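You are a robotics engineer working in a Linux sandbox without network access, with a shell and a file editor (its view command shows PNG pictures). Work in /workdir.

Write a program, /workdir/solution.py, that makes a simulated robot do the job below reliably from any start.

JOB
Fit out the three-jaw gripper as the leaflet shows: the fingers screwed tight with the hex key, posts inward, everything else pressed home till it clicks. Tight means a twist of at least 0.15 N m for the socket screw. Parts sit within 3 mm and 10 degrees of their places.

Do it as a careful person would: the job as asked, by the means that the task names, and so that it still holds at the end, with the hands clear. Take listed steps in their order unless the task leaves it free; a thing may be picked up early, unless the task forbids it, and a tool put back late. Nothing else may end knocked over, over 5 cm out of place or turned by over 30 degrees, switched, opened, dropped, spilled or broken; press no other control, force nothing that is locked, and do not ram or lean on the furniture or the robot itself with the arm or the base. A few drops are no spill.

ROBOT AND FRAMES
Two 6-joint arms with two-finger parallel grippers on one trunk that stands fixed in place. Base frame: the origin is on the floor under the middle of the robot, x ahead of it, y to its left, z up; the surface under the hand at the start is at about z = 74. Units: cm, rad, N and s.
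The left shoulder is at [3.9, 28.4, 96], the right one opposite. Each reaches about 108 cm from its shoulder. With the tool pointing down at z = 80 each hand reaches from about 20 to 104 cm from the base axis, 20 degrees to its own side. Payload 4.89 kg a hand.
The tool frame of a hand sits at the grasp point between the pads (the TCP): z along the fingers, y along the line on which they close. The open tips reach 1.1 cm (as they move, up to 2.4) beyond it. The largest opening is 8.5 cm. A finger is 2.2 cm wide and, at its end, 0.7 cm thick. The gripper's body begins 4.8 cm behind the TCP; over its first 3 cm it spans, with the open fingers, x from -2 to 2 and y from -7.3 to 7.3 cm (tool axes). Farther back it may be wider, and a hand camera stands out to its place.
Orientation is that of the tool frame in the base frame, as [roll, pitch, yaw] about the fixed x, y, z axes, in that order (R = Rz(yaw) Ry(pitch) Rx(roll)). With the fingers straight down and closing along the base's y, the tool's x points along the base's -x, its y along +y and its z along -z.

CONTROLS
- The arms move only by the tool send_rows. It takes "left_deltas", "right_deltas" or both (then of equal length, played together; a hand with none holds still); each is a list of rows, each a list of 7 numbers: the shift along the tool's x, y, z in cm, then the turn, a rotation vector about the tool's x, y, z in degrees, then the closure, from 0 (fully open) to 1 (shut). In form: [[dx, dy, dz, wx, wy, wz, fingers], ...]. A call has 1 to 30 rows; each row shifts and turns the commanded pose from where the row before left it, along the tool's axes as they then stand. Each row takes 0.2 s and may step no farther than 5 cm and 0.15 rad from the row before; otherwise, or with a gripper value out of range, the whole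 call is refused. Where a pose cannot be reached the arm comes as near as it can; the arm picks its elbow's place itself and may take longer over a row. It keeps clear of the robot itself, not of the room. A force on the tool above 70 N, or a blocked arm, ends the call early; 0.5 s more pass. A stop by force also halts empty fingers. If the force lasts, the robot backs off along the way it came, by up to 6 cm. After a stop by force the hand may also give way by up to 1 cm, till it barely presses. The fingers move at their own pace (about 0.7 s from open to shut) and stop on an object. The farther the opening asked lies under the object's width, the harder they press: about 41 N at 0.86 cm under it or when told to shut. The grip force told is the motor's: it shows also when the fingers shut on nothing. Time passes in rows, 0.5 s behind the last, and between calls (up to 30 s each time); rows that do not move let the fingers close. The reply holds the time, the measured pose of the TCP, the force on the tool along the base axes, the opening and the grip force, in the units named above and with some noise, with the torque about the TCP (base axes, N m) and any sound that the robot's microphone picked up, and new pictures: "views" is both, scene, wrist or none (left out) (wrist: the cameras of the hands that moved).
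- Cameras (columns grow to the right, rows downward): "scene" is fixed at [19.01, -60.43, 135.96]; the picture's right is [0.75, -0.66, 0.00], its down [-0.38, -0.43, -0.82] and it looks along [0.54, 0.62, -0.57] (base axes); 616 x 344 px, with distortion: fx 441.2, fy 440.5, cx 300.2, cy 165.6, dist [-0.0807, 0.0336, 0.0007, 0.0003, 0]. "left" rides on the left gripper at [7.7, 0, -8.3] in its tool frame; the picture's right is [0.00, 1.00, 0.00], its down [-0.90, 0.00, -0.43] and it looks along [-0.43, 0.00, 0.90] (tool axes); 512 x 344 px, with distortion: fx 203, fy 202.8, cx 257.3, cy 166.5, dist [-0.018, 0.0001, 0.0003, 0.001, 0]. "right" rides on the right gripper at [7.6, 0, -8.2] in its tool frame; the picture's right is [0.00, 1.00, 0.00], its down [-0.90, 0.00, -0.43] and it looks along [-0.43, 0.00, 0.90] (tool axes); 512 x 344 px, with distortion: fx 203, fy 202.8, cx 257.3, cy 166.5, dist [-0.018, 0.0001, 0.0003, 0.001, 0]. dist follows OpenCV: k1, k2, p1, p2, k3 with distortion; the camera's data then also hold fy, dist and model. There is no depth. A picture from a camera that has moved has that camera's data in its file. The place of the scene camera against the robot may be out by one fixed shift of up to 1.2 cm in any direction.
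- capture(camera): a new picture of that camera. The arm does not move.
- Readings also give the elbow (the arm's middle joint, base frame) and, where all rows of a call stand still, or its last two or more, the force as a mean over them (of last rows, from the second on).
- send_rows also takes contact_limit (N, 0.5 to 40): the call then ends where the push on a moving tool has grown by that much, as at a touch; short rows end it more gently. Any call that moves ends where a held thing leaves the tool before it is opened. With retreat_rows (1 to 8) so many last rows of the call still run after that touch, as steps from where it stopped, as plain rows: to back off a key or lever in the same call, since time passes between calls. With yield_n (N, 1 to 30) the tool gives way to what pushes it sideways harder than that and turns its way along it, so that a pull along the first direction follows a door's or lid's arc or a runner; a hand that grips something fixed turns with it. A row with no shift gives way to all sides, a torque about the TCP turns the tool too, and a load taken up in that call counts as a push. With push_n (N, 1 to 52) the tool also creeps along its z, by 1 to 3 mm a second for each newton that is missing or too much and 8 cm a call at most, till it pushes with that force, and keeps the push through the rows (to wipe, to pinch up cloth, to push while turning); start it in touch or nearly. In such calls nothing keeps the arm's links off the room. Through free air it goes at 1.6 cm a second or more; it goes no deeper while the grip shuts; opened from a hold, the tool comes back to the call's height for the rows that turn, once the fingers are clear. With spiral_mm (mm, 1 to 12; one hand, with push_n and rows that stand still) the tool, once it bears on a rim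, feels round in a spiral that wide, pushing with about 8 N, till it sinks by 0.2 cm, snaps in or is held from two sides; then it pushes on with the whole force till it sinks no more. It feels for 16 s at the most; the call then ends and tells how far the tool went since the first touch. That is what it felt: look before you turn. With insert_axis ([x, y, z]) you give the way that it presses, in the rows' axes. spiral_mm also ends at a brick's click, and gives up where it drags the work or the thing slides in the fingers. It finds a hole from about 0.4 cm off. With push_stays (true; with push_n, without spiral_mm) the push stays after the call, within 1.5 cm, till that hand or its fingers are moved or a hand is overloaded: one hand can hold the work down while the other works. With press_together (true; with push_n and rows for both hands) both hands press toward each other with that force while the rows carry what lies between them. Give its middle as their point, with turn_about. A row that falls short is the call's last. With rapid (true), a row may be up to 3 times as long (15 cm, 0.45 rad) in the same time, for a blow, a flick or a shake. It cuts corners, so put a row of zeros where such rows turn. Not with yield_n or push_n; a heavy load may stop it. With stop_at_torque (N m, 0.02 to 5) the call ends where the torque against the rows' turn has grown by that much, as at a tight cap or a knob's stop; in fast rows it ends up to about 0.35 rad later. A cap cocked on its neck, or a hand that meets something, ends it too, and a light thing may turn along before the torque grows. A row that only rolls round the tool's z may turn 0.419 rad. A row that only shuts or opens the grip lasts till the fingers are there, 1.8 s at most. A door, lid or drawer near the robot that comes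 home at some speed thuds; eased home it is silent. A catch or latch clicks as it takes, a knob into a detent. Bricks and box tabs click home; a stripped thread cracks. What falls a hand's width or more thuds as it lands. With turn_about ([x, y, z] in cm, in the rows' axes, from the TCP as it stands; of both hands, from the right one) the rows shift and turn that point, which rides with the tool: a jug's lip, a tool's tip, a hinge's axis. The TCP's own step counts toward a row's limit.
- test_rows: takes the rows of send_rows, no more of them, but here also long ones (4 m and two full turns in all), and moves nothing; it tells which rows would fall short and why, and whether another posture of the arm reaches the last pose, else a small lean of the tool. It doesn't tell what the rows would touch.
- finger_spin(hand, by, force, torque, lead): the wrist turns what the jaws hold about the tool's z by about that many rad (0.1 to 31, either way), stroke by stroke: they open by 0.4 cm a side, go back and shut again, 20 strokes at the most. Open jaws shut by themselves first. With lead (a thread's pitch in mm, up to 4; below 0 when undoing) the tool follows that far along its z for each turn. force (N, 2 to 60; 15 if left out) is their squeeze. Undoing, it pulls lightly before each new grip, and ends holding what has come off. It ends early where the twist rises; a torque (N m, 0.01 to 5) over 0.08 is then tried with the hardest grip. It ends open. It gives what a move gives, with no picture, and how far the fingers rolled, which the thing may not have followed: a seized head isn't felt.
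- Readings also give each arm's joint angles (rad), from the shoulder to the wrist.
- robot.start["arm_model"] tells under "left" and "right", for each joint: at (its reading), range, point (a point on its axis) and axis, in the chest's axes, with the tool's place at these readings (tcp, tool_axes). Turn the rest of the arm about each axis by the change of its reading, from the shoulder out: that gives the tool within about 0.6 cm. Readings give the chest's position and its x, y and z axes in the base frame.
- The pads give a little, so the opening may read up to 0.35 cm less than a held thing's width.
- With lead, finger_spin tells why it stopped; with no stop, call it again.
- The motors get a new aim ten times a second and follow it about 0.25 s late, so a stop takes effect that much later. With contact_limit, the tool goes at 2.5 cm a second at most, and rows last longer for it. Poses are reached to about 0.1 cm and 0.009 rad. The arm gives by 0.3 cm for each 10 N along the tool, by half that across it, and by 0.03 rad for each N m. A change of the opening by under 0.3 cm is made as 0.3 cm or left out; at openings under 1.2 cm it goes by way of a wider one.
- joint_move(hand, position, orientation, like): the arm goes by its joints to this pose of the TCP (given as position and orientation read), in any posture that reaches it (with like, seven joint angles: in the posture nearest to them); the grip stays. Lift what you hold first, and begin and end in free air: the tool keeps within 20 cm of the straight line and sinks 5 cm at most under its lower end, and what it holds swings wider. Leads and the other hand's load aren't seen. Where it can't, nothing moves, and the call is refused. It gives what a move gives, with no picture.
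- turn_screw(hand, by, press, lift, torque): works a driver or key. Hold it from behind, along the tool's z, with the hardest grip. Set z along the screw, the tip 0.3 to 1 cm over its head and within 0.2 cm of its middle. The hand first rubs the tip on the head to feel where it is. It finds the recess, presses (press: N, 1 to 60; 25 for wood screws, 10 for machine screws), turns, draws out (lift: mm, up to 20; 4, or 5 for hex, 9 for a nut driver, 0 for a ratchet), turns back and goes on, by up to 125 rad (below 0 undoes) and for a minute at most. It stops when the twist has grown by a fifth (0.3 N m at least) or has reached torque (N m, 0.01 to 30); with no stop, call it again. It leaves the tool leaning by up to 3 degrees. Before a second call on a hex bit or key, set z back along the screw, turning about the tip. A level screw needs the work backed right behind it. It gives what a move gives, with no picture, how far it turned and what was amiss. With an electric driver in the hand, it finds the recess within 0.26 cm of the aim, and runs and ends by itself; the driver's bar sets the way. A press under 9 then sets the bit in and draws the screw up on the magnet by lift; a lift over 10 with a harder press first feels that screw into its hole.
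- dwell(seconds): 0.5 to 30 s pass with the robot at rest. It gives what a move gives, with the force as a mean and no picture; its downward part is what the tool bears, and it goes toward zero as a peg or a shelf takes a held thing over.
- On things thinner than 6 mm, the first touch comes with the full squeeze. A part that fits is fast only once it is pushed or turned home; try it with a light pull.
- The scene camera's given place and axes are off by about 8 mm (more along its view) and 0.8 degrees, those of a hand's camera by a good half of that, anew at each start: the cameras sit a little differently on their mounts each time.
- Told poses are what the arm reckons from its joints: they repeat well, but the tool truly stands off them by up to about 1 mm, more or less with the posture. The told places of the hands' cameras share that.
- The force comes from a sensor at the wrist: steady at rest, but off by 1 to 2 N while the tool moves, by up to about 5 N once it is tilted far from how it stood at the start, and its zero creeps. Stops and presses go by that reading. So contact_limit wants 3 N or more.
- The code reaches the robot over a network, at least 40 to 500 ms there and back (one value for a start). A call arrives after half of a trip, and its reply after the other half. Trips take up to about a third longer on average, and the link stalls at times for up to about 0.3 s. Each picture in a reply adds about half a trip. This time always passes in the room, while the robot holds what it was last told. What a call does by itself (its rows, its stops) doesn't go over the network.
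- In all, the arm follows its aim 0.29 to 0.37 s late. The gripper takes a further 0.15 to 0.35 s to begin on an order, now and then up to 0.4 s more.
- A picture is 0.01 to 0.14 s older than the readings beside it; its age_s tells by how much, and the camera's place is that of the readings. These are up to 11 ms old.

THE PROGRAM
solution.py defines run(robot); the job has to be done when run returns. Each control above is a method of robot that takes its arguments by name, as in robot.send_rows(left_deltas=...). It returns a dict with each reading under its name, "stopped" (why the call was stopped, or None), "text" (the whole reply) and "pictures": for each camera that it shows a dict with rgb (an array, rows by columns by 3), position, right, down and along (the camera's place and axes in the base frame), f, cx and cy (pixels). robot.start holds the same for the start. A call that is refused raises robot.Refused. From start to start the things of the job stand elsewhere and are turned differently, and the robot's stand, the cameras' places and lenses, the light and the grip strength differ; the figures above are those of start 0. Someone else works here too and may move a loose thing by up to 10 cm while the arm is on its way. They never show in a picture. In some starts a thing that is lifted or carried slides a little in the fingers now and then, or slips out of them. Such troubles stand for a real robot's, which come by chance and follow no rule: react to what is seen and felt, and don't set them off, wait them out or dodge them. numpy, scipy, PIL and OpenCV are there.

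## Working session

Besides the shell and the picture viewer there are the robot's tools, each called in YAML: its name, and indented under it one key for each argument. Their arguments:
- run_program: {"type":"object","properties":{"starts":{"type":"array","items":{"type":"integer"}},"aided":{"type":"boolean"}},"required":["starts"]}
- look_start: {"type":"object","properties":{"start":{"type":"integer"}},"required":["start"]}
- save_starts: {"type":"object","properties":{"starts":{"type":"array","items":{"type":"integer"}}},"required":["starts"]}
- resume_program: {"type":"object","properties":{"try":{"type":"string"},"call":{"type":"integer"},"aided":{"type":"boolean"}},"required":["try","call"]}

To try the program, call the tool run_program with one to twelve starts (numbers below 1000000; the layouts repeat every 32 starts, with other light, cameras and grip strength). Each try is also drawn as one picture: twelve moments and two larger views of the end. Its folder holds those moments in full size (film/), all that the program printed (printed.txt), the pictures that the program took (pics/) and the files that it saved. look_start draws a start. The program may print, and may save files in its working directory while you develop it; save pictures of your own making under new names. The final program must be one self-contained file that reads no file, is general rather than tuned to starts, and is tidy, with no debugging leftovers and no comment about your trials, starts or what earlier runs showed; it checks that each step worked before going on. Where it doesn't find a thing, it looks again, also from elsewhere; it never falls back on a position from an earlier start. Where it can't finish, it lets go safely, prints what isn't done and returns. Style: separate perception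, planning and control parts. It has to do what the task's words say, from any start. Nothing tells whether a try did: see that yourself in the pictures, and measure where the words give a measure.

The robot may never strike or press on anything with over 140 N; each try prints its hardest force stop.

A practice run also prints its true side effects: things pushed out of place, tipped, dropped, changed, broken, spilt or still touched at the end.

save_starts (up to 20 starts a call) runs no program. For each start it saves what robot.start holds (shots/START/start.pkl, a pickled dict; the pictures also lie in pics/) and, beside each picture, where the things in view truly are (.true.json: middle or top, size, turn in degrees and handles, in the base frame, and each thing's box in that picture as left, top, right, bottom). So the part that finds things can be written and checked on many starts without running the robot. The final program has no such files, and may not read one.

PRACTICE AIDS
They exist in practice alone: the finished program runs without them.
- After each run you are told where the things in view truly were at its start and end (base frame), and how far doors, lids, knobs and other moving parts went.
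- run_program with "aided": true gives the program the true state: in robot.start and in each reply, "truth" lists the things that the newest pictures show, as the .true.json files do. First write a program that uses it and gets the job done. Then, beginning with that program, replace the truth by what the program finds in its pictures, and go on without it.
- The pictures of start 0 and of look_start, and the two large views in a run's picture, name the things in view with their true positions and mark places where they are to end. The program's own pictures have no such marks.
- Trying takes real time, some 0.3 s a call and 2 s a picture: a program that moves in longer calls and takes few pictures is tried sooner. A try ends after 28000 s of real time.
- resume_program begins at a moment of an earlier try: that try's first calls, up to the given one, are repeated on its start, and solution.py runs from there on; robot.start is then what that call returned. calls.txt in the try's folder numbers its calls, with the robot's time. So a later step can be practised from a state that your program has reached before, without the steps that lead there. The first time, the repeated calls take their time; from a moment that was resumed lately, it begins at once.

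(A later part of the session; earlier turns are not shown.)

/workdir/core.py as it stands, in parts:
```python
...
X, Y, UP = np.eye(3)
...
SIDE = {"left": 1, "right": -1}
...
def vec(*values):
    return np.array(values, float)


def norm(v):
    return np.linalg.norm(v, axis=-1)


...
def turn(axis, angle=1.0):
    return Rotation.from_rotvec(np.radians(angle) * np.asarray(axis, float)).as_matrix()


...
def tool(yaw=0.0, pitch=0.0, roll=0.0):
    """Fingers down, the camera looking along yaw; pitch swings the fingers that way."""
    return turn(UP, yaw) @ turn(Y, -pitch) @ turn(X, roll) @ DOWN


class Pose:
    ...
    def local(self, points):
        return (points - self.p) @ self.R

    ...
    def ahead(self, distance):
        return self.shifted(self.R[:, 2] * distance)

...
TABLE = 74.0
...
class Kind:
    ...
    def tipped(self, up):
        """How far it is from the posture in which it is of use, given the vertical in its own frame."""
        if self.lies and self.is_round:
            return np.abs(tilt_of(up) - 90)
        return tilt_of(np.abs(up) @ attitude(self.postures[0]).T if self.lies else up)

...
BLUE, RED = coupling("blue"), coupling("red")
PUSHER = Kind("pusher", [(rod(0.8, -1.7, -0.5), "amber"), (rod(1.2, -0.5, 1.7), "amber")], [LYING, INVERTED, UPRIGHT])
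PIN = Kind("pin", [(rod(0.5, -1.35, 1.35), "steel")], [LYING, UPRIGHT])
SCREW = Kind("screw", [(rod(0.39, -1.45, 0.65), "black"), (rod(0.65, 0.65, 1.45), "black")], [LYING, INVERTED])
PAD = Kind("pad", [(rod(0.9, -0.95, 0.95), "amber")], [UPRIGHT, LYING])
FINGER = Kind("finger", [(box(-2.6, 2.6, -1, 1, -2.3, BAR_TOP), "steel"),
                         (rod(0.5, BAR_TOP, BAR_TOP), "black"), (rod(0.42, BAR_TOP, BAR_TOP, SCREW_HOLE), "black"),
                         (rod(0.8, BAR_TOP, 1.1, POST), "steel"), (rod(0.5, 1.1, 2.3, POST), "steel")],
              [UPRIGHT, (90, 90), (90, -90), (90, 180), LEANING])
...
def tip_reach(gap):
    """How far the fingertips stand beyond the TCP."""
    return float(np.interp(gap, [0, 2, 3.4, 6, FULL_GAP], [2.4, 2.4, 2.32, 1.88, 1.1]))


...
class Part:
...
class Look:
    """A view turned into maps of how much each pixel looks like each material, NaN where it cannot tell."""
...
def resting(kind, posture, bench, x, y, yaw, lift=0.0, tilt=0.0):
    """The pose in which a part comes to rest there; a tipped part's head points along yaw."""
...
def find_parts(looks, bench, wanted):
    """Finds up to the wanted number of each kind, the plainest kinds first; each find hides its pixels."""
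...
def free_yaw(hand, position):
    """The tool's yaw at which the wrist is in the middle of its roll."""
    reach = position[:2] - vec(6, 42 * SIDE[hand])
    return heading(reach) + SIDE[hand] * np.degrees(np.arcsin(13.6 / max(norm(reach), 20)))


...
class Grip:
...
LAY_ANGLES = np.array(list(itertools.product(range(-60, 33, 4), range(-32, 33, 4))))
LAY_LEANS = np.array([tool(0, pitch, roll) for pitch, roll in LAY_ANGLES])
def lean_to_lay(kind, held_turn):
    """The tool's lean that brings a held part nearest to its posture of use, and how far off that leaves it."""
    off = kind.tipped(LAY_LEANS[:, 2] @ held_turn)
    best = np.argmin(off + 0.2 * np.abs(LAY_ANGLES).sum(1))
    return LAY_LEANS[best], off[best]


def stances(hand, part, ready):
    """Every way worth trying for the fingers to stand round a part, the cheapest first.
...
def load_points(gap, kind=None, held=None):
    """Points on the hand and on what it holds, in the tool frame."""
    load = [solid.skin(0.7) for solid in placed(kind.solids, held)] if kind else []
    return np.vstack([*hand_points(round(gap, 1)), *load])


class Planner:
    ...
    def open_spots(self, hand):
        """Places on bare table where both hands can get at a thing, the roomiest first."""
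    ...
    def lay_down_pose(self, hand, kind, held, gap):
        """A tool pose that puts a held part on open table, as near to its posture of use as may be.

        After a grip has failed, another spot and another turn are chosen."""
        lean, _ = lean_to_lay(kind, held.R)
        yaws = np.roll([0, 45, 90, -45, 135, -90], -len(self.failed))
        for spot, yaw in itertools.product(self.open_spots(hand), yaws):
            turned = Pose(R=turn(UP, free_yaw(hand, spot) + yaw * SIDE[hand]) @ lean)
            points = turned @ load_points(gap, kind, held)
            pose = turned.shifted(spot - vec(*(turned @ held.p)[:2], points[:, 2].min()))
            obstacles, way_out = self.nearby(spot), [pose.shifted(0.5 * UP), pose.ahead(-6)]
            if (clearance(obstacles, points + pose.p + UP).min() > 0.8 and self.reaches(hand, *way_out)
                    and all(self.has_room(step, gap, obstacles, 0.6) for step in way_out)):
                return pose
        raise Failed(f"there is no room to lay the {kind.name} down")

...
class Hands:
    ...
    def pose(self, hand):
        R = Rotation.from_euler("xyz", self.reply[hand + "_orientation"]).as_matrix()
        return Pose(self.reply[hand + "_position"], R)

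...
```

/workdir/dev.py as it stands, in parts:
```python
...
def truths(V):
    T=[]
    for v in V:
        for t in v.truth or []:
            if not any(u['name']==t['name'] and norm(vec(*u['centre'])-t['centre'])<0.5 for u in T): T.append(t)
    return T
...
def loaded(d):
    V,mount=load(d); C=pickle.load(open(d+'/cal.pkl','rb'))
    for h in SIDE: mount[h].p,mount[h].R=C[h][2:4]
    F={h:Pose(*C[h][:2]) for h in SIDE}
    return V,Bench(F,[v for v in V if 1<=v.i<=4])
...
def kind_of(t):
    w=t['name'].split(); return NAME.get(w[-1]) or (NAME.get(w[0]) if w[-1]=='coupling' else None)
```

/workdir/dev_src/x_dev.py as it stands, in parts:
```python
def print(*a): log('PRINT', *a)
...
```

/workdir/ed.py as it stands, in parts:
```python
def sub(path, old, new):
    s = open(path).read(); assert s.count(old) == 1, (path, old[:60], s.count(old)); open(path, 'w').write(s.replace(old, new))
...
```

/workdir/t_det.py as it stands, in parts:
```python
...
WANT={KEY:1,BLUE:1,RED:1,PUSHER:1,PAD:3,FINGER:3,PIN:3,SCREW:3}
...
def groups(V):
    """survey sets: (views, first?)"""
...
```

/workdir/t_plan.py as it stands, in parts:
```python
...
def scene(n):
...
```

```bash
cd /workdir; sed -n 400,680p src/b_see.py
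```

```text
            lids, table = [BODY_LID.placed(frame)], np.zeros_like(table)
            bare = plate = free & view.cover(lids) & ~view.cover(placed(CROWN + TOP_BOLTS, frame), 1)
        else:
            plate = free & view.cover(lids, 2) & ~view.cover(placed(SOCKETS + TRAY_HOLES, frame), 1)
            plate &= ~ndimage.binary_dilation(view.cover(low) & ~view.cover(lids))
            bare = plate & ~view.cover(placed(BOLTS, frame), 1)

        off = np.abs(colour - usual)
        plain = table & (off[..., 1] < 0.16) & (off[..., 2] < 0.06)
        for _ in range(2):
            base = smooth_over(colour, plain, 2.2 * scale)
            off = np.abs(colour - base)
            plain = table & (off[..., 0] < 0.3) & (off[..., 1] < 0.09) & (off[..., 2] < 0.05)
        light, warmth, green = np.moveaxis(colour - np.where(table[..., None], base, usual), -1, 0)
        dark = np.maximum(ramp(light, -0.5, -1.3), ramp(warmth, -0.06, -0.22) * ramp(light, 0.2, -0.2))
        pale = ramp(warmth, -0.04, -0.3) * ramp(light, -0.7, -0.35)
        if bare.sum() > 50:
            shade = self.plate_shade(colour[..., 0], bare & view.cover(lids), bench, scale)
            dark = np.where(plate, ramp(shade, -0.03, -0.6), dark)
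            pale = np.where(plate, ramp(shade, 0.15, 0.7) * ramp(warmth, -0.12, -0.25), pale)
        tinted = np.maximum(ramp(warmth, -0.6, -0.9), ramp(np.abs(green), 0.1, 0.2))
        yellow = ramp(green, 0.1, 0.5)
        self.maps = {name: np.where(where, value, np.nan).astype(np.float32) for name, value, where in (
            ("black", dark * (1 - ramp(warmth, 0.15, 0.4)) * (1 - tinted), table | plate),
            ("steel", pale * (1 - tinted), table | bare),
            ("grey", ramp(warmth, -0.1, -0.35), table),
            ("blue", ramp(warmth, -0.45, -1.1), free),
            ("red", ramp(green, -0.05, -0.35), free),
            ("amber", ramp(warmth, 0.08, 0.6) * ramp(green, 0.0, 0.05), free),
            ("yellow", yellow * ramp(green - 0.3 * warmth, -0.02, 0.05), self.clear))}

    def plate_shade(self, light, plate, bench, scale):
        """Brightness against a bare dark surface, which darkens toward what rises from it."""
        height, walls = (BODY_TOP, CROWN) if bench.aloft else (PLATE_TOP, TOWER[:2])
        points = bench.frame.local(self.view.on_plane(np.argwhere(plate)[:, ::-1], TABLE + height))
        shadow = np.zeros_like(light)
        shadow[plate] = np.exp(-np.maximum(clearance(walls, points), 0) / 1.2)
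        plain, depth = plate, 0.0
        for _ in range(4):
            smooth = smooth_over(np.dstack([light, shadow]), plain, 2 * scale)
            a, b = light - smooth[..., 0], shadow - smooth[..., 1]
            depth = np.clip((a * b)[plain].sum() / ((b * b)[plain].sum() + 1), -1.5, 0)
            shade = a - depth * b
            plain = plate & (np.abs(shade) < max(0.12, np.quantile(np.abs(shade[plate]), 0.7)))
        return shade

    def hide(self, part):
        """Takes a part that is accounted for out of the maps."""
        covered = self.view.cover(part.solids, 2)
        for image in self.maps.values():
            image[covered] = np.nan


@cache
def appearance(kind, posture):
    """The pieces to draw. Of steel only upper faces and lying rods are pale; the rest mirrors the table."""
    pieces = []
    for solid, material in kind.pieces:
        top = solid.face(attitude(posture)[2]) if material == "steel" else None
        level = solid.pose.p[2]
        pieces += [(solid, None, level), (top, material, level)] if top else [(solid, material, level)]
    return pieces


class Outline:
    """Scores poses of a part in one look, by how much more of its materials lies inside its outline than around it."""
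    RIM = 0.45

    def __init__(self, look, kind, posture, near):
        self.look, self.camera = look, look.view.camera
        solids, materials, self.levels = zip(*appearance(kind, posture))
        corners = [solid.corners() for solid in solids]
        self.corners, self.splits = np.vstack(corners), np.cumsum([len(c) for c in corners])[:-1]
        names = sorted(set(filter(None, materials)))
        self.labels = [names.index(material) + 2 if material else 0 for material in materials]
        self.per_cm = look.view.focal[0] / max(self.camera.local(near)[2], 3)
        self.fine = int(np.clip(round(28 / self.per_cm), 1, 2 if kind is LOOSE_KEY else 4))
        self.per_cm *= self.fine

        reach = norm(self.corners).max() + (5 if kind is LOOSE_KEY else 2)
        pixels = look.view.project(near + reach * unit(np.array(list(itertools.product((-1, 0, 1), repeat=3)))))
        size = look.view.shape[::-1]
        self.low = np.clip(np.floor(pixels.min(0)), 0, vec(*size) - 4).astype(int)
        high = np.clip(np.ceil(pixels.max(0)), self.low + 4, size).astype(int)
        maps = {name: look.maps[name][self.low[1]:high[1], self.low[0]:high[0]] for name in names}
        around = np.max([m for name, m in maps.items() if name != "black" or len(maps) == 1], axis=0)
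        self.layers = [cv2.resize(np.dstack([np.nan_to_num(m), np.isfinite(m)]).astype(np.float32), None,
                                  fx=self.fine, fy=self.fine) for m in (around, *maps.values())]

    def measure(self, pose):
        """The score and the area that was seen, both in square cm."""
        pixels = (self.look.view.project(pose @ self.corners, self.camera) - self.low + 0.5) * self.fine - 0.5
        rim = max(1, round(self.RIM * self.per_cm))
        size = vec(*self.layers[0].shape[1::-1])
        low = np.clip(pixels.min(0) - rim - 1, 0, size - 1).astype(int)
        high = np.clip(pixels.max(0) + rim + 2, low + 1, size).astype(int)
        hulls = [cv2.convexHull(h) for h in np.split(np.round((pixels - low) * 16).astype(np.int32), self.splits)]
        image = np.zeros((high - low)[::-1], np.uint8)
        cv2.polylines(image, hulls, True, 1, 2 * rim, shift=4)
        for i in np.argsort(-np.abs(vec(*self.levels) - pose.local(self.camera.p)[2]), kind="stable"):
            cv2.fillConvexPoly(image, hulls[i], self.labels[i], shift=4)
        sums = []
        for label, layer in enumerate(self.layers, 1):
            mask = (image == label).view(np.uint8)
            mean = cv2.mean(layer[low[1]:high[1], low[0]:high[0]], mask)[:2]
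            sums.append(vec(*mean) * cv2.countNonZero(mask) / self.per_cm ** 2)
        around, (evidence, area) = sums[0], np.sum(sums[1:], axis=0)
        return evidence - area * (0.2 + (around[0] + 0.15) / (around[1] + 0.3)), area


def rate(part, looks):
    """A part's score over these looks; sets its quality."""
    outlines = [Outline(look, part.kind, part.posture, part.pose @ part.kind.centre()) for look in looks]
    score, area = np.sum([outline.measure(part.pose) for outline in outlines] + [(0, 1 + 4 * part.aloft)], axis=0)
    part.quality = score / area
    return score


def climb(score, start, steps, rounds):
    """Maximises a score by steps along each axis that are halved when none helps."""
    best, top = np.array(start, float), score(np.array(start, float))
    for halving in range(rounds):
        for _ in range(8):
            before = top
            for move in np.diag(steps) / 2 ** halving:
                for sign in (1, -1):
                    value = score(best + sign * move)
                    if value > top:
                        best, top = best + sign * move, value
                        break
            if top == before:
                break
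    return best, top


@cache
def underside(kind, posture):
    """Places along a part in this posture, how far it reaches below its middle there, and where it balances."""
    R = attitude(posture)
    points = np.vstack([solid.skin(0.1) for solid in kind.solids]) @ R.T
    points = points[np.argsort(points[:, 2])]
    lowest = points[np.unique(np.round(points[:, 0] / 0.15), return_index=True)[1]]
    return lowest[:, 0], -lowest[:, 2], (R @ kind.centre())[0]


def resting(kind, posture, bench, x, y, yaw, lift=0.0, tilt=0.0):
    """The pose in which a part comes to rest there; a tipped part's head points along yaw."""
    if posture == UPRIGHT:
        above = KEY_HEIGHT if kind is KEY else kind.half_length
        return Pose([x, y, bench.floor(vec(x, y, 0)) + above + lift], turn(UP, yaw))
    along, below, balance = underside(kind, posture)
    props = bench.floor(vec(x, y, 0) + along[:, None] * towards(yaw)) + below
    slopes = np.linspace(-0.7, 0.7, 71)
    heights = (props - slopes[:, None] * along).max(1)
    i = np.argmin(heights + slopes * balance)
    tilt += np.degrees(np.arctan(slopes[i]))
    return Pose([x, y, heights[i] + lift], turn(UP, yaw) @ attitude((posture[0] - tilt, posture[1])))


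def fit_posture(kind, posture, near, level, looks, bench):
    """The pose that fits the best of the looks best, for a part in one posture with this level of it near a point."""
    def start_at(yaw):
        return [*(near - level * turn(UP, yaw) @ attitude(posture)[:, 2])[:2], yaw]

    guess = resting(kind, posture, bench, *start_at(0))
    outlines = [Outline(look, kind, posture, vec(*near[:2], (guess @ kind.centre())[2])) for look in looks]
    worth = np.array([o.measure(guess)[1] * sharpness(o.camera.p - guess.p) for o in outlines])
    outlines = [outlines[i] for i in np.argsort(-worth)[:6] if worth[i] > 0.1 * worth.max()]
    may_lean = posture[0] == 90 and bench.near_fixture(near, 3)
    tower = placed(TOWER[:2], bench.frame)
    spine = np.linspace(0.6 if kind is SCREW else -1, 1, 5)[:, None] * UP * kind.half_length  # a shank may slip under

    def score(state, count=6):
        pose = resting(kind, posture, bench, *state)
        value = sum(o.measure(pose)[0] for o in outlines[:count])
        if may_lean:
            value -= 10 * max(0, 0.25 - clearance(tower, pose @ spine).min())
        return value

    def rough(state):
        return score(state, 3)

    yaws = [0] if kind.is_round and posture[0] != 90 else range(0, 360, 20)
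    states = [climb(rough, start, [0.4, 0.4, 12], 3)[0] for start in sorted(map(start_at, yaws), key=rough)[-2:]]
    if len(yaws) > 1:
        states.append(climb(rough, max(states, key=score) + vec(0, 0, 180), [0.4, 0.4, 12], 3)[0])
    state = climb(score, max(states, key=score), [0.12, 0.12, 3], 3)[0]
    if may_lean and len(outlines) > 2:
        state = climb(lambda s: score(s) - 0.1 * len(outlines) * (abs(s[3]) + abs(s[4]) / 40),
                      [*state, 0, 0], [0.16, 0.16, 4, 0.2, 8], 3)[0]
    return Part(kind, resting(kind, posture, bench, *state), 0.0, posture, [o.look for o in outlines], bench.aloft)


def likelihood(part):
    """A weight for a part's posture. The key's handle looks alike in all of them, so there the shaft decides."""
    if part.kind is LOOSE_KEY:
        views, images = [look.view for look in part.looks], [look.maps["black"] for look in part.looks]
        return 0.6 + plan_view(views, images, part.pose @ np.linspace(KEY_TIP, UP, 12))[0].mean()
    return 1.0 if part.usable else 0.91 if part.kind is PAD else 0.95


def fit_part(kind, near, level, looks, bench):
    """The part of this kind near a point, in its usual posture unless several looks show another."""
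    postures = kind.postures if bench.disturbed and len(looks) > 1 else kind.postures[:1]
    fits = [fit_posture(kind, posture, near, level, looks, bench) for posture in postures]
    looks = [look for look in looks if any(look in fit.looks for fit in fits)]
    return max(fits, key=lambda fit: rate(fit, looks) * likelihood(fit))


def find_bore(pad):
    """Puts a pad the right way round, by the dark middle that its open end shows."""
    reversed_ = 0.0
    for look, end in itertools.product(pad.looks, (1, -1)):
        z = end * PAD.half_length
        ray = look.view.camera.p - pad.pose @ (z * UP)
        red = np.where(look.clear, look.view.rgb[..., 0] + 4, np.nan)
        rim, middle = (sample(red, look.view.project(pad.pose @ ring(r, z, 12)), np.nan).mean() for r in (0.7, 0.2))
        facing = max(end * unit(ray) @ pad.axis - 0.2, 0) * sharpness(ray)
        reversed_ += end * facing * np.nan_to_num(np.log(rim / middle) - 0.15)
    if reversed_ > 0:
        pad.reverse()


def spots(material, height, looks, bench, count):
    """The places where the looks together show most of a material."""
    xs, ys = np.arange(bench.front, bench.back, 0.25), np.arange(bench.right, bench.left, 0.25)
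    points = bench.frame @ grid(xs, ys).reshape(len(xs), len(ys), 3)
    points[..., 2] = bench.floor(points) + height
    seen, weight = plan_view([look.view for look in looks], [look.maps[material] for look in looks], points)
    seen = ndimage.gaussian_filter(seen * weight / (weight + 0.15), 2.2)
    found = []
    while len(found) < count and seen.max() > 0.06:
        peak = points[np.unravel_index(seen.argmax(), seen.shape)]
        blob = (norm(points - peak) < 3) & (seen > 0.5 * seen.max())
        pieces = ndimage.label(blob)[0]
        blob = pieces == pieces.flat[seen.argmax()]
        found.append(np.average(points[blob], axis=0, weights=seen[blob]))
        seen[ndimage.binary_dilation(blob, iterations=3)] = 0
    return found


def find_parts(looks, bench, wanted):
    """Finds up to the wanted number of each kind, the plainest kinds first; each find hides its pixels."""
    parts = []
    for material, heights in (("yellow", {KEY: 10, LOOSE_KEY: 1.5}), ("grey", {HOLDER: 4}), ("blue", {BLUE: 0.9}),
                              ("red", {RED: 0.9}), ("amber", {PAD: 1.2, PUSHER: 1.2}), ("steel", {FINGER: 1.3}),
                              ("steel", {PIN: 0.6}), ("black", {SCREW: 0.55})):
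        count = sum(wanted.get(kind, 0) for kind in heights) + 4
        fits = [fit_part(kind, near, kind.centre(material)[2], looks, bench) for kind, height in heights.items()
                if wanted.get(kind) for near in spots(material, height, looks, bench, count)]
        for part in sorted(fits, key=lambda part: -part.quality * likelihood(part)):
            rate(part, part.looks)
            if part.plain and sum(p.kind is part.kind for p in parts) < wanted[part.kind]:
                parts.append(part)
                if part.kind is PAD and bench.disturbed:
                    find_bore(part)
                for look in looks:
                    look.hide(part)
    return parts


def find_key_tip(view, length):
    """The tip of the held key in the tool frame, given how far it reaches; None if it does not show.

    Against the bare table the shaft is a dark stub beyond the handle."""
    xs, ys = np.arange(-1.5, 2.2, 0.02), np.arange(-1.6, 1.6, 0.02)
    red = sample(view.rgb[..., 0], view.project(view.tool @ grid(xs, ys, length).reshape(len(xs), len(ys), 3)))
    dark = np.clip(1 - red / np.median(red[xs > 1.5]), 0, 1)
    depth = ndimage.gaussian_filter(dark, 3)[:, np.abs(ys) < 0.8].max(1)
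    if depth.max() < 0.45:
        return None
    end = np.flatnonzero(depth > depth.max() / 2)[-1]
    across = np.maximum(dark[max(end - 25, 0):end - 5].mean(0) - 0.25, 0)
    return vec(xs[end] - 0.2, np.average(ys, weights=across + 1e-6), length)
```

```bash
cd /workdir; cat ed.py; cat t_edge.py; cat lg.py; grep -n "Trouble" runs/036_start22/printed.txt | head -20
```

```text
def sub(path, old, new):
    s = open(path).read(); assert s.count(old) == 1, (path, old[:60], s.count(old)); open(path, 'w').write(s.replace(old, new))
def between(path, a, b, new):
    s = open(path).read(); i = s.index(a); j = s.index(b, i); open(path, 'w').write(s[:i] + new + s[j:])
A,S,P,C,J = ('src/'+n+'.py' for n in ('a_base','b_see','c_plan','d_control','e_job'))
from t_plan import *
def edge(a):
    n,x=a; B,P=scene(n); B.parts=[B.key]; rng=np.random.default_rng(n+int(x*10)); line=''; G=[]
    for y in range(-50,51,7):
        s=''
        for kind in (PAD,PIN):
            p=vec(B.frame.p[0]+B.front+x,y,0)
            part=Part(kind,resting(kind,LYING,B,*p[:2],rng.uniform(0,360)),.5,LYING); B.parts=[B.key,part]
            t=time.time(); g=P.any_grip(part); s+='-' if g is None else g.hand[0]
            if g: G.append((g.hand,g.pose.p,g.pose.R,g.opening))
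        line+=f' {y}:{s}'
    return f'{n} x={p[0]} '+line,G
if __name__=='__main__':
    GG=[]
    with Pool(2) as p:
        for o,G in p.imap(edge,[(13,0.5),(13,2),(13,4),(13,7),(4,0.5),(4,3)]): print(o); GG+=G
    pickle.dump(GG,open('edge.pkl','wb'))
import sys,re
# lg.py run start from to
d=f'runs/{sys.argv[1]}_start{sys.argv[2]}'; a,b=int(sys.argv[3]),int(sys.argv[4]); n=0; insearch=False
for l in open(d+'/log.txt').read().split('\n'):
    if l.startswith('#'): n=int(l.split()[0][1:])
    if not a<=n<=b: continue
    if 'force on the tool changed by as much' in l: print('     *contact', 'heard' in l and l.split('/')[0].strip() or ''); continue
    if '>> taken' in l or ' capture ' in l: continue
    if "'views': 'wrist'" in l and l.count('|')==2: continue
    l=re.sub(r"'turn_about': \[[^]]*\]",'TA',l).replace("'contact_limit'",'CL').replace("'stop_at_torque'",'ST').replace("'views': 'wrist'",'V').replace('; the commanded pose is now the measured one','').replace(', ',',').replace('  t=',' t').replace('{} ','').replace("'",'')
    if l.startswith('STOCK'): l=l[:260]
    print(l[:230])
```

```bash
cd /workdir; cat t_plan.py; cat dev.py; cat build.py; ls dev_src
```

```text
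from dev import *
from multiprocessing import Pool
ALL=pickle.load(open('allp.pkl','rb')); HUB=pickle.load(open('hubs.pkl','rb'))
LEAF=pickle.load(open('leaf.pkl','rb'))
DET=pickle.load(open('det.pkl','rb'))
def scene(n):
    B=Bench.__new__(Bench); h=HUB[n]; h=vec(47.5+5*round((h[0]-47.5)/5),2+5*round((h[1]-2)/5),74)
    B.frame=Pose(h); B.fixtures={k:B.frame for k in SIDE}; B.front,B.back,B.left,B.right=-26.5,25,59.5,-60.5; B.mounted=[]; B.parts=[]; B.disturbed=False; B.aloft=False
    slab = box(0, 33, -21.5, 21.5, -0.8, 0.3).placed(Pose(R=turn(Y, -55)))
    B.leaflet=placed([slab, box(-0.2, 20, -22, 22, 0, 0.6)], B.frame@Pose([15,0,0]))
    if n in LEAF: B.leaflet=[Solid(Pose(p,R),h) for p,R,h in LEAF[n]]
    for name,L in ALL.items():
        k=kind_of({'name':name})
        for t in L if k else []:
            if t[0]!=n: continue
            if k.lies:
                p=resting(k,LYING,B,t[1],t[2],t[4]+180)
                if abs(p.p[2]-t[3])>0.15 or abs(t[5]-90)>15: p=Pose(t[1:4],turn(UP,t[4]+180)@turn(Y,t[5]))
            else: p=Pose(t[1:4],turn(UP,t[4]))
            B.parts.append(Part(k,p,0.5,k.postures[0]))
    if not B.loose(KEY):
        sol=[q for p in B.parts for q in p.solids]
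        c=[B.frame@vec(x,y,1) for x in range(-18,6,2) for y in range(-38,-24,2)]
        c=max(c,key=lambda p:clearance(sol,p)); B.parts.append(Part(KEY,Pose(c+4.5*UP,turn(UP,n*40)),0.5))
    B.key=B.loose(KEY)[0]
    return B,Planner(B,pickle.load(open(f'shots/{n}/start.pkl','rb')))
def ways(P,hand,a,b,gap,kind,held):
    w=P.low_way(hand,a,b,load_points(gap,kind,held)); bad=sum(P.arms[hand].spine(q) is None for q in w)
    return [(q@held).p[2]-TABLE for q in w],bad
def one(n):
    B,P=scene(n); t0=time.time(); out=[]; H=[]; M=[]
    for p in list(B.parts):
        if clearance(TOWER,B.frame.local(p.pose.p))<5:
            if P.stays_in_reach(p): continue
            g=P.any_grip(p); d=f'{p.kind.name[:3]}@{B.frame.local(p.pose.p).round(1)[:2]}'
            B.parts.remove(p)
            if g is None: out.append('EARLY '+d+f' yaw{heading(p.axis):.0f} NO GRIP'); continue
            q=P.lay_down_pose(g.hand,p.kind,g.held,g.opening); l=q@g.held; B.parts.append(Part(p.kind,resting(p.kind,p.posture,B,*l.p[:2],heading(l.R[:,2*p.kind.lies])),.5,p.posture))
            out.append('early '+d+f' lean{np.degrees(np.arccos(-g.pose.R[2,2])):.0f} w{g.width:.1f}+{g.opening-g.width:.1f}')
    for kind,places in PLACES.items():
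        for place in places:
            c=[p for p in B.parts if p.kind is kind]
            if not c: out.append(kind.name+' missing'); B.mounted.append(Part(kind,B.frame@place)); continue
            p=c[0]; t1=time.time()
            g=next(filter(None,(P.ready_grip(h,p,place) for h in P.hands_for(p))),None)
            d=f'{kind.name[:3]}@{B.frame.local(p.pose.p).round().astype(int)[:2]}'
            if g is None:
                g=P.any_grip(p); B.parts.remove(p)
                if g is None: out.append(d+' NO GRIP')
                else:
                    q=P.lay_down_pose(g.hand,kind,g.held,g.opening)
                    out.append(d+f' reloc {g.hand[0]} lean{np.degrees(np.arccos(-g.pose.R[2,2])):.0f} w{g.width:.1f}+{g.opening-g.width:.1f}')
            else:
                B.parts.remove(p); hand,held=g.hand,g.held; at=P.lift_off(g,load_points(g.width,kind,held))
                if kind.lies:
                    try: a,b=P.meeting(hand,kind,held)
                    except Failed: out.append('NO MEETING'); continue
                    h,bad=ways(P,hand,at,a,g.width,kind,held); H+=h; M.append(B.frame.local((a@held).p).round().astype(int).tolist())
                    if bad: out.append(d+f' BADWAY{bad}')
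                    hand,held,at=OTHER[hand],held_by_head(kind),b
                home=P.mount_pose(hand,kind,held,place,g.width+1.2)
                if home is None: out.append(d+' NO MOUNT')
                else:
                    h,bad=ways(P,hand,at,home.shifted(2.3*UP),g.width,kind,held); H+=h
                    if bad: out.append(d+f' BADWAY2 {bad}')
            B.mounted.append(Part(kind,B.frame@place))
    return f"{n} {B.frame.p[:2].round()} {time.time()-t0:.0f}s h{np.percentile(H,[25,50,75,98]).round()} meet {M[0]} {M[-1]} "+' | '.join(out)
if __name__=='__main__':
    with Pool(2) as p:
        for o in p.imap(one,map(int,sys.argv[1:])): print(o)
from core import *
import pickle,glob,os,time,sys
def records(d):
    f=open(d+'/data.pkl','rb'); o=[]
    while True:
        try: o.append(pickle.load(f))
        except EOFError: return o
def load(d,mount=None):
    mount=mount or {h:Pose(CAMERA_MOUNT.p,CAMERA_MOUNT.R) for h in SIDE}; V=[]
    for i,(tag,n,r) in enumerate(records(d)):
        for h in SIDE:
            if h in r['pictures'] and h+'_position' in r:
                P=Pose(r[h+'_position'],Rotation.from_euler('xyz',r[h+'_orientation']).as_matrix())
                v=View(r['pictures'][h],h,P,mount[h],float(np.clip(r[h+'_finger_gap'],0,8.5))); v.tag=tag; v.i=i; v.n=n; v.truth=r.get('truth'); v.told=r['pictures'][h]['position']
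                o=OTHER[h]; v.other=Pose(r[o+'_position'],Rotation.from_euler('xyz',r[o+'_orientation']).as_matrix()); v.ogap=r[o+'_finger_gap']; V.append(v)
    return V,mount
def calibrated(d,again=False):
    V,mount=load(d); c=d+'/cal.pkl'
    if again or not os.path.exists(c):
        fx,sc=find_fixture([v for v in V if v.i==0]); F={}; OK={}
        for h in SIDE:
            F[h],OK[h]=calibrate([v for v in V if v.hand==h and (v.tag=='calib' or v.tag=='survey' and v.i in (3,4))],fx)
        pickle.dump(({h:(F[h].p,F[h].R,mount[h].p,mount[h].R,OK[h]) for h in SIDE}),open(c,'wb'))
    C=pickle.load(open(c,'rb'))
    for h in SIDE: mount[h].p,mount[h].R=C[h][2:4]
    return V,{h:Pose(*C[h][:2]) for h in SIDE},mount,{h:C[h][4] for h in SIDE}
def truths(V):
    T=[]
    for v in V:
        for t in v.truth or []:
            if not any(u['name']==t['name'] and norm(vec(*u['centre'])-t['centre'])<0.5 for u in T): T.append(t)
    return T
DIRS=sorted(glob.glob('runs/01[56]_*'),key=lambda d:int(d.split('start')[1]))
def tile(ims,cols,out):
    H=max(i.shape[0] for i in ims);W=max(i.shape[1] for i in ims)
    ims=[cv2.copyMakeBorder(i,0,H-i.shape[0],0,W-i.shape[1],0) for i in ims]
    while len(ims)%cols: ims.append(np.zeros_like(ims[0]))
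    cv2.imwrite(out,np.vstack([np.hstack(ims[i:i+cols]) for i in range(0,len(ims),cols)])[...,::-1])
def patch(v,P,r=30,s=3,text='',lines=(),img=None,gain=1):
    u=v.project(vec(*P)); im=np.clip((v.rgb if img is None else img)*gain,0,255).astype('u1')
    M=np.array([[-s,0,s*(u[0]+r)],[0,-s,s*(u[1]+r)]]); o=cv2.warpAffine(im,M,(int(2*r*s),int(2*r*s)),flags=cv2.INTER_CUBIC)
    for sol,col in lines:
        for so in sol:
            q=v.project(so.corners())@M[:,:2].T+M[:,2]
            cv2.polylines(o,[cv2.convexHull(np.round(q*16).astype('i4'))],True,col,1,cv2.LINE_AA,4)
    cv2.putText(o,text,(2,11),0,0.4,(0,255,255),1); return o
def loaded(d):
    V,mount=load(d); C=pickle.load(open(d+'/cal.pkl','rb'))
    for h in SIDE: mount[h].p,mount[h].R=C[h][2:4]
    F={h:Pose(*C[h][:2]) for h in SIDE}
    return V,Bench(F,[v for v in V if 1<=v.i<=4])
NAME={'key':KEY,'blue':BLUE,'red':RED,'pusher':PUSHER,'pad':PAD,'finger':FINGER,'pin':PIN,'screw':SCREW}
def kind_of(t):
    w=t['name'].split(); return NAME.get(w[-1]) or (NAME.get(w[0]) if w[-1]=='coupling' else None)
import sys,glob
# build.py [extra files] -> solution.py ; always also writes core.py (without extras)
core=''.join(open(f).read() for f in sorted(glob.glob('/workdir/src/[a-z]_*.py')))
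open('/workdir/core.py','w').write(core)
if len(sys.argv)>1:
    open('/workdir/solution.py','w').write(core+''.join('\n\n'+open(f).read() for f in sys.argv[1:] if f!='final'))
x_all.py
x_collect.py
x_dev.py
x_drop.py
x_edge.py
x_job.py
x_key.py
x_reach.py
x_reach2.py
x_rec.py
x_res.py
x_state.py
x_top.py
x_top2.py
```

```bash
cd /workdir; export OMP_NUM_THREADS=1 OPENBLAS_NUM_THREADS=1
cat > t_lay.py <<'EOF'
from t_plan import *
def lay(a):
    n,seed=a; B,P=scene(n); rng=np.random.default_rng(seed); bad=[]; N=0; T=0
    for _ in range(60):
        kind=[PAD,PIN,SCREW,FINGER,BLUE,PUSHER][rng.integers(6)]; post=kind.postures[rng.integers(len(kind.postures))]
        hand=['left','right'][rng.integers(2)]
        part=Part(kind,resting(kind,post,B,40,0,rng.uniform(0,360)),.5,post)
        st=stances(hand,part,False); c,tips,w,deep=st[rng.integers(len(st))]
        g=Grip(hand,part,tips.ahead(0.3-tip_reach(w)),w,w+1,False)
        if (g.pose@load_points(w))[:,2].min()<TABLE: continue
        N+=1; t=time.time()
        try: P.lay_down_pose(hand,kind,g.held,min(w+1.2,8.5))
        except Failed: bad.append((kind.name,post,hand[0]))
        T=max(T,time.time()-t)
    return n,N,round(T,1),len(bad),bad[:6]
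if __name__=='__main__':
    with Pool(2) as p:
        for o in p.imap(lay,[(22,0),(13,1),(4,2),(27,3)]): print(o)
EOF
python3 build.py; time python3 t_lay.py
```

```text
(22, 53, 1.7, 9, [('pusher', (180, 0), 'r'), ('screw', (180, 0), 'r'), ('blue coupling', (180, 0), 'r'), ('pin', (0, 0), 'l'), ('pusher', (0, 0), 'r'), ('pusher', (0, 0), 'l')])
(13, 50, 2.0, 5, [('screw', (180, 0), 'l'), ('blue coupling', (0, 0), 'r'), ('pusher', (0, 0), 'l'), ('pad', (90, 0), 'r'), ('pad', (90, 0), 'r')])
(4, 28, 1.7, 1, [('pusher', (0, 0), 'r')])
(27, 29, 1.7, 6, [('pusher', (180, 0), 'l'), ('pin', (0, 0), 'r'), ('pin', (0, 0), 'r'), ('blue coupling', (180, 0), 'r'), ('pin', (0, 0), 'l'), ('screw', (180, 0), 'l')])
real	0m36.156s
user	1m2.331s
sys	0m0.295s
```

```bash
cd /workdir; export OMP_NUM_THREADS=1 OPENBLAS_NUM_THREADS=1
python3 - <<'EOF'
from ed import *
sub(P,'''    """The tool's lean that brings a held part nearest to its posture of use, and how far off that leaves it."""
    off = kind.tipped(LAY_LEANS[:, 2] @ held_turn)
    best = np.argmin(off + 0.2 * np.abs(LAY_ANGLES).sum(1))
    return LAY_LEANS[best], off[best]''','''    """The pitch and roll that bring a held part nearest to its posture of use, and how far off that leaves it."""
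    off = kind.tipped(LAY_LEANS[:, 2] @ held_turn)
    best = np.argmin(off + 0.2 * np.abs(LAY_ANGLES).sum(1))
    return LAY_ANGLES[best], off[best]''')
sub(P,'''        """A tool pose that puts a held part on open table, as near to its posture of use as may be.
''','''        """A tool pose that puts a held part on open table, as near to its posture of use as there is room for.
''')
sub(P,'''        for spot, yaw in itertools.product(self.open_spots(hand), yaws):
            turned = Pose(R=turn(UP, free_yaw(hand, spot) + yaw * SIDE[hand]) @ lean)
''','''        for share, spot, yaw in itertools.product((1, 0.85, 0.7, 0.5, 0), self.open_spots(hand), yaws):
            turned = Pose(R=tool(free_yaw(hand, spot) + yaw * SIDE[hand], *share * lean))
''')
EOF
python3 build.py; time python3 t_lay.py
```

```text
(22, 53, 1.8, 0, [])
(13, 50, 2.0, 0, [])
(4, 28, 1.6, 0, [])
(27, 29, 1.6, 0, [])
real	0m36.012s
user	1m1.575s
sys	0m0.125s
```

```bash
cd /workdir; export OMP_NUM_THREADS=1 OPENBLAS_NUM_THREADS=1; cat t_mos.py; ls runs/036_start29; ls runs/036_start29/pics | tail -30 | tr '\n' ' '; cat dev_src/x_edge.py; cat t_det.py
```

```text
import sys,cv2,glob,json,numpy as np
d=sys.argv[1]; fs=[f for n in sys.argv[2:] for f in sorted(glob.glob(f'{d}/pics/{n}_*.png'))]
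T=[]
for f in fs:
    im=cv2.resize(cv2.imread(f),(384,258)); j=json.load(open(f[:-4]+'.json'))
    cv2.putText(im,f.split('/')[-1][:-4]+' '+str(np.round(j['position']).astype(int).tolist()),(3,14),0,0.45,(0,255,255),1); T.append(im)
while len(T)%4: T.append(T[0]*0)
cv2.imwrite('o.png',np.vstack([np.hstack(T[i:i+4]) for i in range(0,len(T),4)]))
cal.pkl
calls.txt
data.pkl
film
film.png
log.txt
pics
printed.txt
solution.py
102_right.json 102_right.png 103_left.json 103_left.png 103_right.json 103_right.png 106_left.json 106_left.png 107_left.json 107_left.png 108_left.json 108_left.png 109_left.json 109_left.png 112_left.json 112_left.png 112_right.json 112_right.png 113_left.json 113_left.png 113_right.json 113_right.png 114_left.json 114_left.png 114_right.json 114_right.png 115_left.json 115_left.png 115_right.json 115_right.png def run(robot):
    robot = Recorder(robot); job = Dev(robot); H = job.hands
    rng = np.random.default_rng(int(abs(robot.start['left_position'][0]) * 100))
    try:
        job.get_bearings(); B, P = job.bench, job.planner
        kinds = [PIN, SCREW, FINGER, PAD, PUSHER, BLUE, PAD]; rng.shuffle(kinds)
        for kind in kinds[:3]:
            try:
                part = first(p for p in B.loose(kind) if P.any_grip(p))
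                grip = part and job.grasp(part, P.any_grip)
                if not grip: continue
                hand = grip.hand; held = job.held[hand][1]; gap = H.gap(hand) + 1.0
                for n in range(4000):
                    if n % 400 == 0:
                        spot = vec(B.frame.p[0] + B.front + rng.uniform(1.0, 2.5) + (kind is FINGER), SIDE[hand] * rng.uniform(12, 44), TABLE)
                    R = turn(UP, rng.uniform(0, 360)) @ turn(X, rng.uniform(-35, 35) * (kind is not FINGER)) @ turn(Y, rng.uniform(-35, 35)) @ DOWN
                    if kind.lies and abs((R @ held.R)[2, 2]) > 0.25: continue
                    turned = Pose(R=R); points = turned @ load_points(gap, kind, held)
                    pose = turned.shifted(spot - vec(*(turned @ held.p)[:2], points[:, 2].min()))
                    ob = P.nearby(spot)
                    if P.reaches(hand, pose, pose.ahead(-6), pose.at_height(TRAVEL)) and all(P.has_room(q, gap, ob, 0.4) for q in (pose.shifted(0.5 * UP), pose.ahead(-6), pose.shifted(5 * UP))): break
                else:
                    job.recover(); continue
                H.go({hand: H.way_to(hand, pose.at_height(TRAVEL)) + [pose.shifted(3 * UP)]}); H.touch(hand, pose.shifted(-UP), 4, 0.3)
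                H.set_gap(hand, gap); del job.held[hand]; H.back_off(hand, 6)
                log('DROP', kind.name, spot.round(1), 'front', round(B.frame.p[0] + B.front, 1))
            except job.troubles as e:
                log('PRINT scenario', e); job.recover()
            def edge(): return [p for p in B.loose(kind) if B.frame.local(p.pose.p)[0] < B.front + 3.6]
            def clear():
                log('EDGE', [(p.kind.name, round(p.quality, 2), p.pose.p.round(1).tolist(), p.posture) for p in edge()], 'wanting', [k.name for k, n in B.wanting().items() if n])
                for _ in range(4):
                    if edge(): job.relocate(edge()[0])
            job.upset = True
            log('RESULT', kind.name, job.attempt(clear, tries=5), len(edge()))
        job.park()
    except Exception:
        log(traceback.format_exc())
from dev import *
from multiprocessing import Pool
WANT={KEY:1,BLUE:1,RED:1,PUSHER:1,PAD:3,FINGER:3,PIN:3,SCREW:3}
def tk(k): return KEY if k is LOOSE_KEY else k
def err(p,T):
    c=[t for t in T if kind_of(t) is tk(p.kind)]
    if not c: return vec(9,9,9),0,{'tilt':-1}
    t=min(c,key=lambda t:norm(vec(*t['centre'])-p.pose.p))
    e=p.pose.p-t['centre']; d=tilt_of(p.axis)-t['tilt']
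    if p.kind is PIN: d=min(abs(d),abs(180-tilt_of(p.axis)-t['tilt']))
    return e,d,t
def groups(V):
    """survey sets: (views, first?)"""
    out=[]; b=[v for v in V if v.tag=='bearings']
    if b: out.append((b,True))
    cur=[]
    for v in V:
        if v.tag=='search': cur.append(v)
        elif cur: out.append((cur,False)); cur=[]
    if cur: out.append((cur,False))
    return out
def one(a):
    d,mode=a; out=[]
    V,B=loaded(d)
    for views,first in groups(V):
        if first!=(mode[0]=='f'): continue
        B.disturbed=mode!='first'; T=truths(views); B.mounted=[]
        for k,pls in PLACES.items():
            for pl in pls:
                if any(kind_of(t) is k and norm(B.frame@pl.p-t['centre'])<1 for t in T): B.mounted.append(Part(k,B.frame@pl))
        want={k:n-sum(p.kind is k for p in B.mounted) for k,n in WANT.items()}; want[LOOSE_KEY]=int(B.disturbed)
        t1=time.time(); P=find_parts([Look(v,B) for v in views],B,want)
        out.append(f"{d[5:]} #{views[0].n} {time.time()-t1:.0f}s {len(P)}/{sum(want.values())-B.disturbed} "+' '.join(f'{p.kind.name[:3]}{p.quality*100:.0f}{"" if p.usable else "*"}' for p in P))
        for p in P:
            e,dt,t=err(p,T)
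            if p.kind is FINGER and p.usable and abs(wrap(heading(p.pose.R[:,0])-t.get('yaw',0)))>12: out.append(f'      YAW {heading(p.pose.R[:,0]):.0f} true {t.get("yaw")}')
            if norm(e)>0.3 or abs(dt)>12: out.append(f"      {p.kind.name} {p.posture} {B.frame.local(p.pose.p).round(1)} q{p.quality:.2f} {e.round(2)} tilt {tilt_of(p.axis):.0f} true {t['tilt']}")
        for t in T:
            k=kind_of(t); c=vec(*t['centre'])
            if k and c[2]>73 and not any(tk(p.kind) is k and norm(p.pose.p-c)<1.2 for p in P+B.mounted): out.append(f"      MISSED {t['name']} {B.frame.local(c).round(1)} tilt {t['tilt']}")
        if mode=='later' and len(out)>0 and sum(not o.startswith(' ') for o in out)>=2: break
    return '\n'.join(out)
if __name__=='__main__':
    ds=[d for a in sys.argv[2:] for d in sorted(glob.glob('runs/'+a))]
    cv2.setNumThreads(1)
    with Pool(os.cpu_count()) as p:
        for o in p.imap(one,[(d,sys.argv[1]) for d in ds]):
            if o: print(o)
```

```bash
cd /workdir; python3 t_mos.py runs/036_start29 106 107 108 109 112 113 114 115; grep -n "DROP\|EDGE\|RESULT" runs/036_start29/log.txt
```

```text
36:DROP pad [22.4 27.  74. ] front 21.0
55:EDGE [('pad', np.float64(0.52), [22.4, 27.3, 75.0], (0, 0))] wanting ['screw']
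71:RESULT pad True 0
87:EDGE [] wanting []
88:RESULT pin True 0
101:DROP blue coupling [22.6 26.6 74. ] front 21.0
120:EDGE [] wanting ['blue coupling', 'screw']
121:RESULT blue coupling True 0
```

View /workdir/o.png

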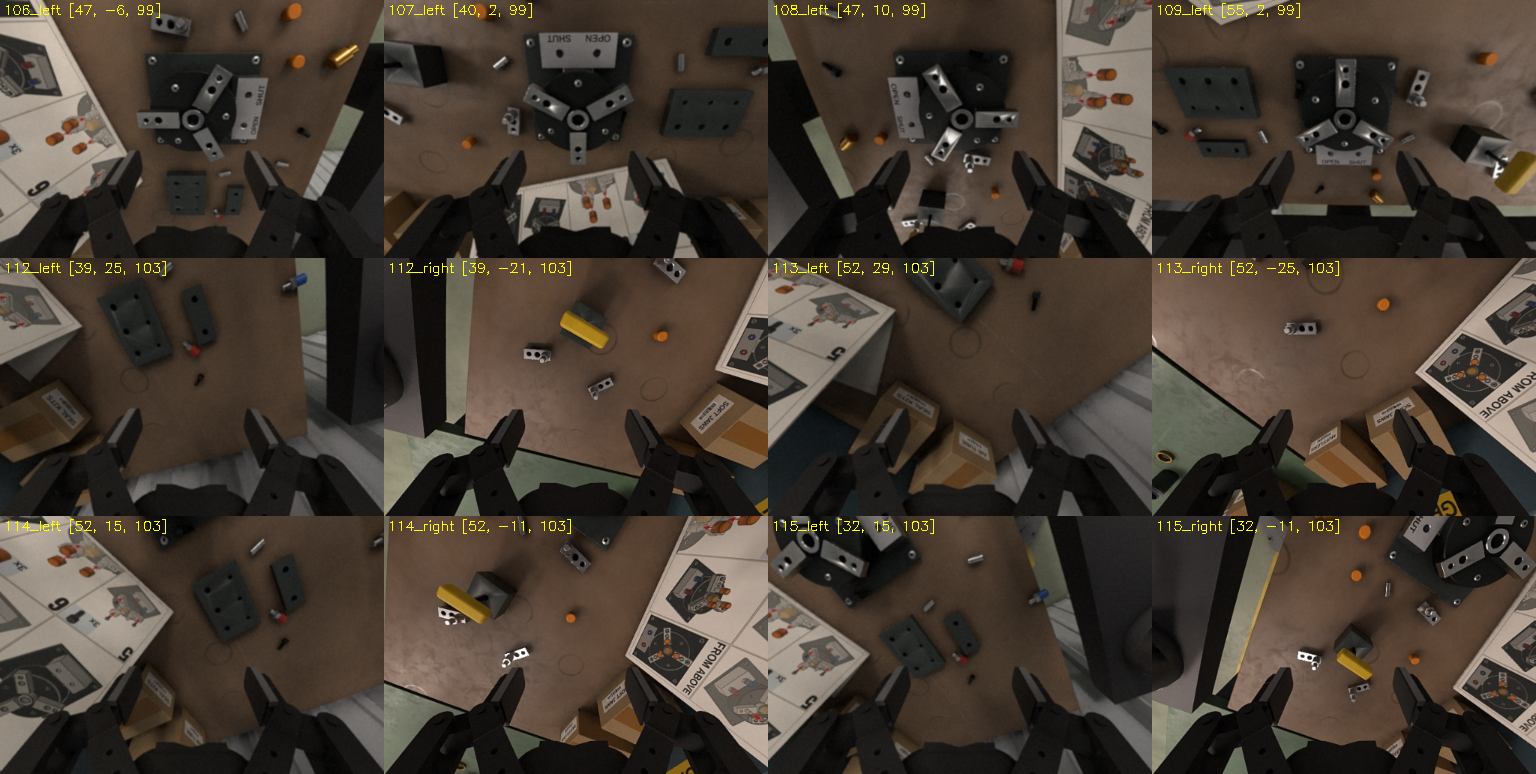

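```bash
cd /workdir; export OMP_NUM_THREADS=1 OPENBLAS_NUM_THREADS=1
cat > t_det2.py <<'EOF'
from t_det import *
def one2(d):
    V,B=loaded(d); out=[]
    for views,first_ in groups(V):
        if first_: continue
        T=truths(views); B.mounted=[]; B.disturbed=True
        E=[t for t in T if kind_of(t) and t['centre'][2]>73 and B.frame.local(vec(*t['centre']))[0]<B.front+3.5]
        if not E: continue
        P=find_parts([Look(v,B) for v in views],B,dict(WANT))
        s=f"{d[5:]} #{views[0].n} nv{len(views)} {len(P)}/16 "
        for t in E:
            c=vec(*t['centre']); m=[p for p in P if p.kind is kind_of(t) and norm(p.pose.p-c)<1.2]
            s+=f"| {t['name']} in{B.frame.local(c)[0]-B.front:.1f} "+(f"q{m[0].quality:.2f} e{norm(m[0].pose.p-c):.2f} " if m else 'MISSED ')
        out.append(s)
    return '\n'.join(out)
if __name__=='__main__':
    cv2.setNumThreads(1)
    with Pool(2) as p:
        for o in p.imap(one2,sorted(glob.glob('runs/036_*'))):
            if o: print(o)
EOF
time python3 t_det2.py
```

```text
036_start11 #25 nv12 16/16 | blue air coupling in1.2 q0.30 e0.09 
036_start11 #63 nv20 15/16 | dowel pin in0.3 MISSED 
036_start11 #88 nv20 15/16 | dowel pin in0.3 MISSED | orange finger pad in0.9 q0.50 e0.08 
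036_start13 #26 nv12 16/16 | gripper finger in3.1 q0.44 e0.06 
036_start13 #81 nv20 15/16 | blue air coupling in0.7 q0.27 e0.20 
036_start2 #25 nv12 16/16 | orange finger pad in1.3 q0.52 e0.14 
036_start2 #55 nv12 16/16 | orange finger pad in0.8 q0.47 e0.08 
036_start2 #87 nv12 16/16 | blue air coupling in1.0 q0.25 e0.05 
036_start22 #44 nv12 16/16 | orange finger pad in2.5 q0.57 e0.08 
036_start27 #32 nv20 16/16 | brass pusher in2.4 q0.51 e0.09 
036_start27 #69 nv20 16/16 | dowel pin in1.6 q0.40 e0.05 
036_start27 #105 nv20 16/16 | orange finger pad in0.9 q0.47 e0.05 
036_start28 #52 nv20 15/16 | socket screw in1.7 q0.44 e0.15 
036_start28 #117 nv20 14/16 | gripper finger in1.7 MISSED 
036_start29 #31 nv20 16/16 | orange finger pad in1.3 q0.52 e0.16 
036_start29 #77 nv20 15/16 | blue air coupling in1.3 MISSED 
036_start4 #26 nv12 16/16 | orange finger pad in1.8 q0.50 e0.06 
036_start4 #57 nv12 16/16 | gripper finger in3.0 q0.37 e0.14 
036_start4 #89 nv12 16/16 | socket screw in1.9 q0.43 e0.13 
036_start7 #33 nv20 15/16 | dowel pin in0.2 MISSED 
036_start7 #59 nv20 15/16 | dowel pin in0.2 MISSED | socket screw in1.5 q0.43 e0.09 
036_start7 #93 nv20 14/16 | dowel pin in0.2 MISSED 
036_start9 #25 nv12 16/16 | orange finger pad in0.9 q0.45 e0.08 
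036_start9 #72 nv12 16/16 | orange finger pad in1.5 q0.53 e0.05 
real	5m31.726s
user	10m38.615s
sys	0m1.684s
```

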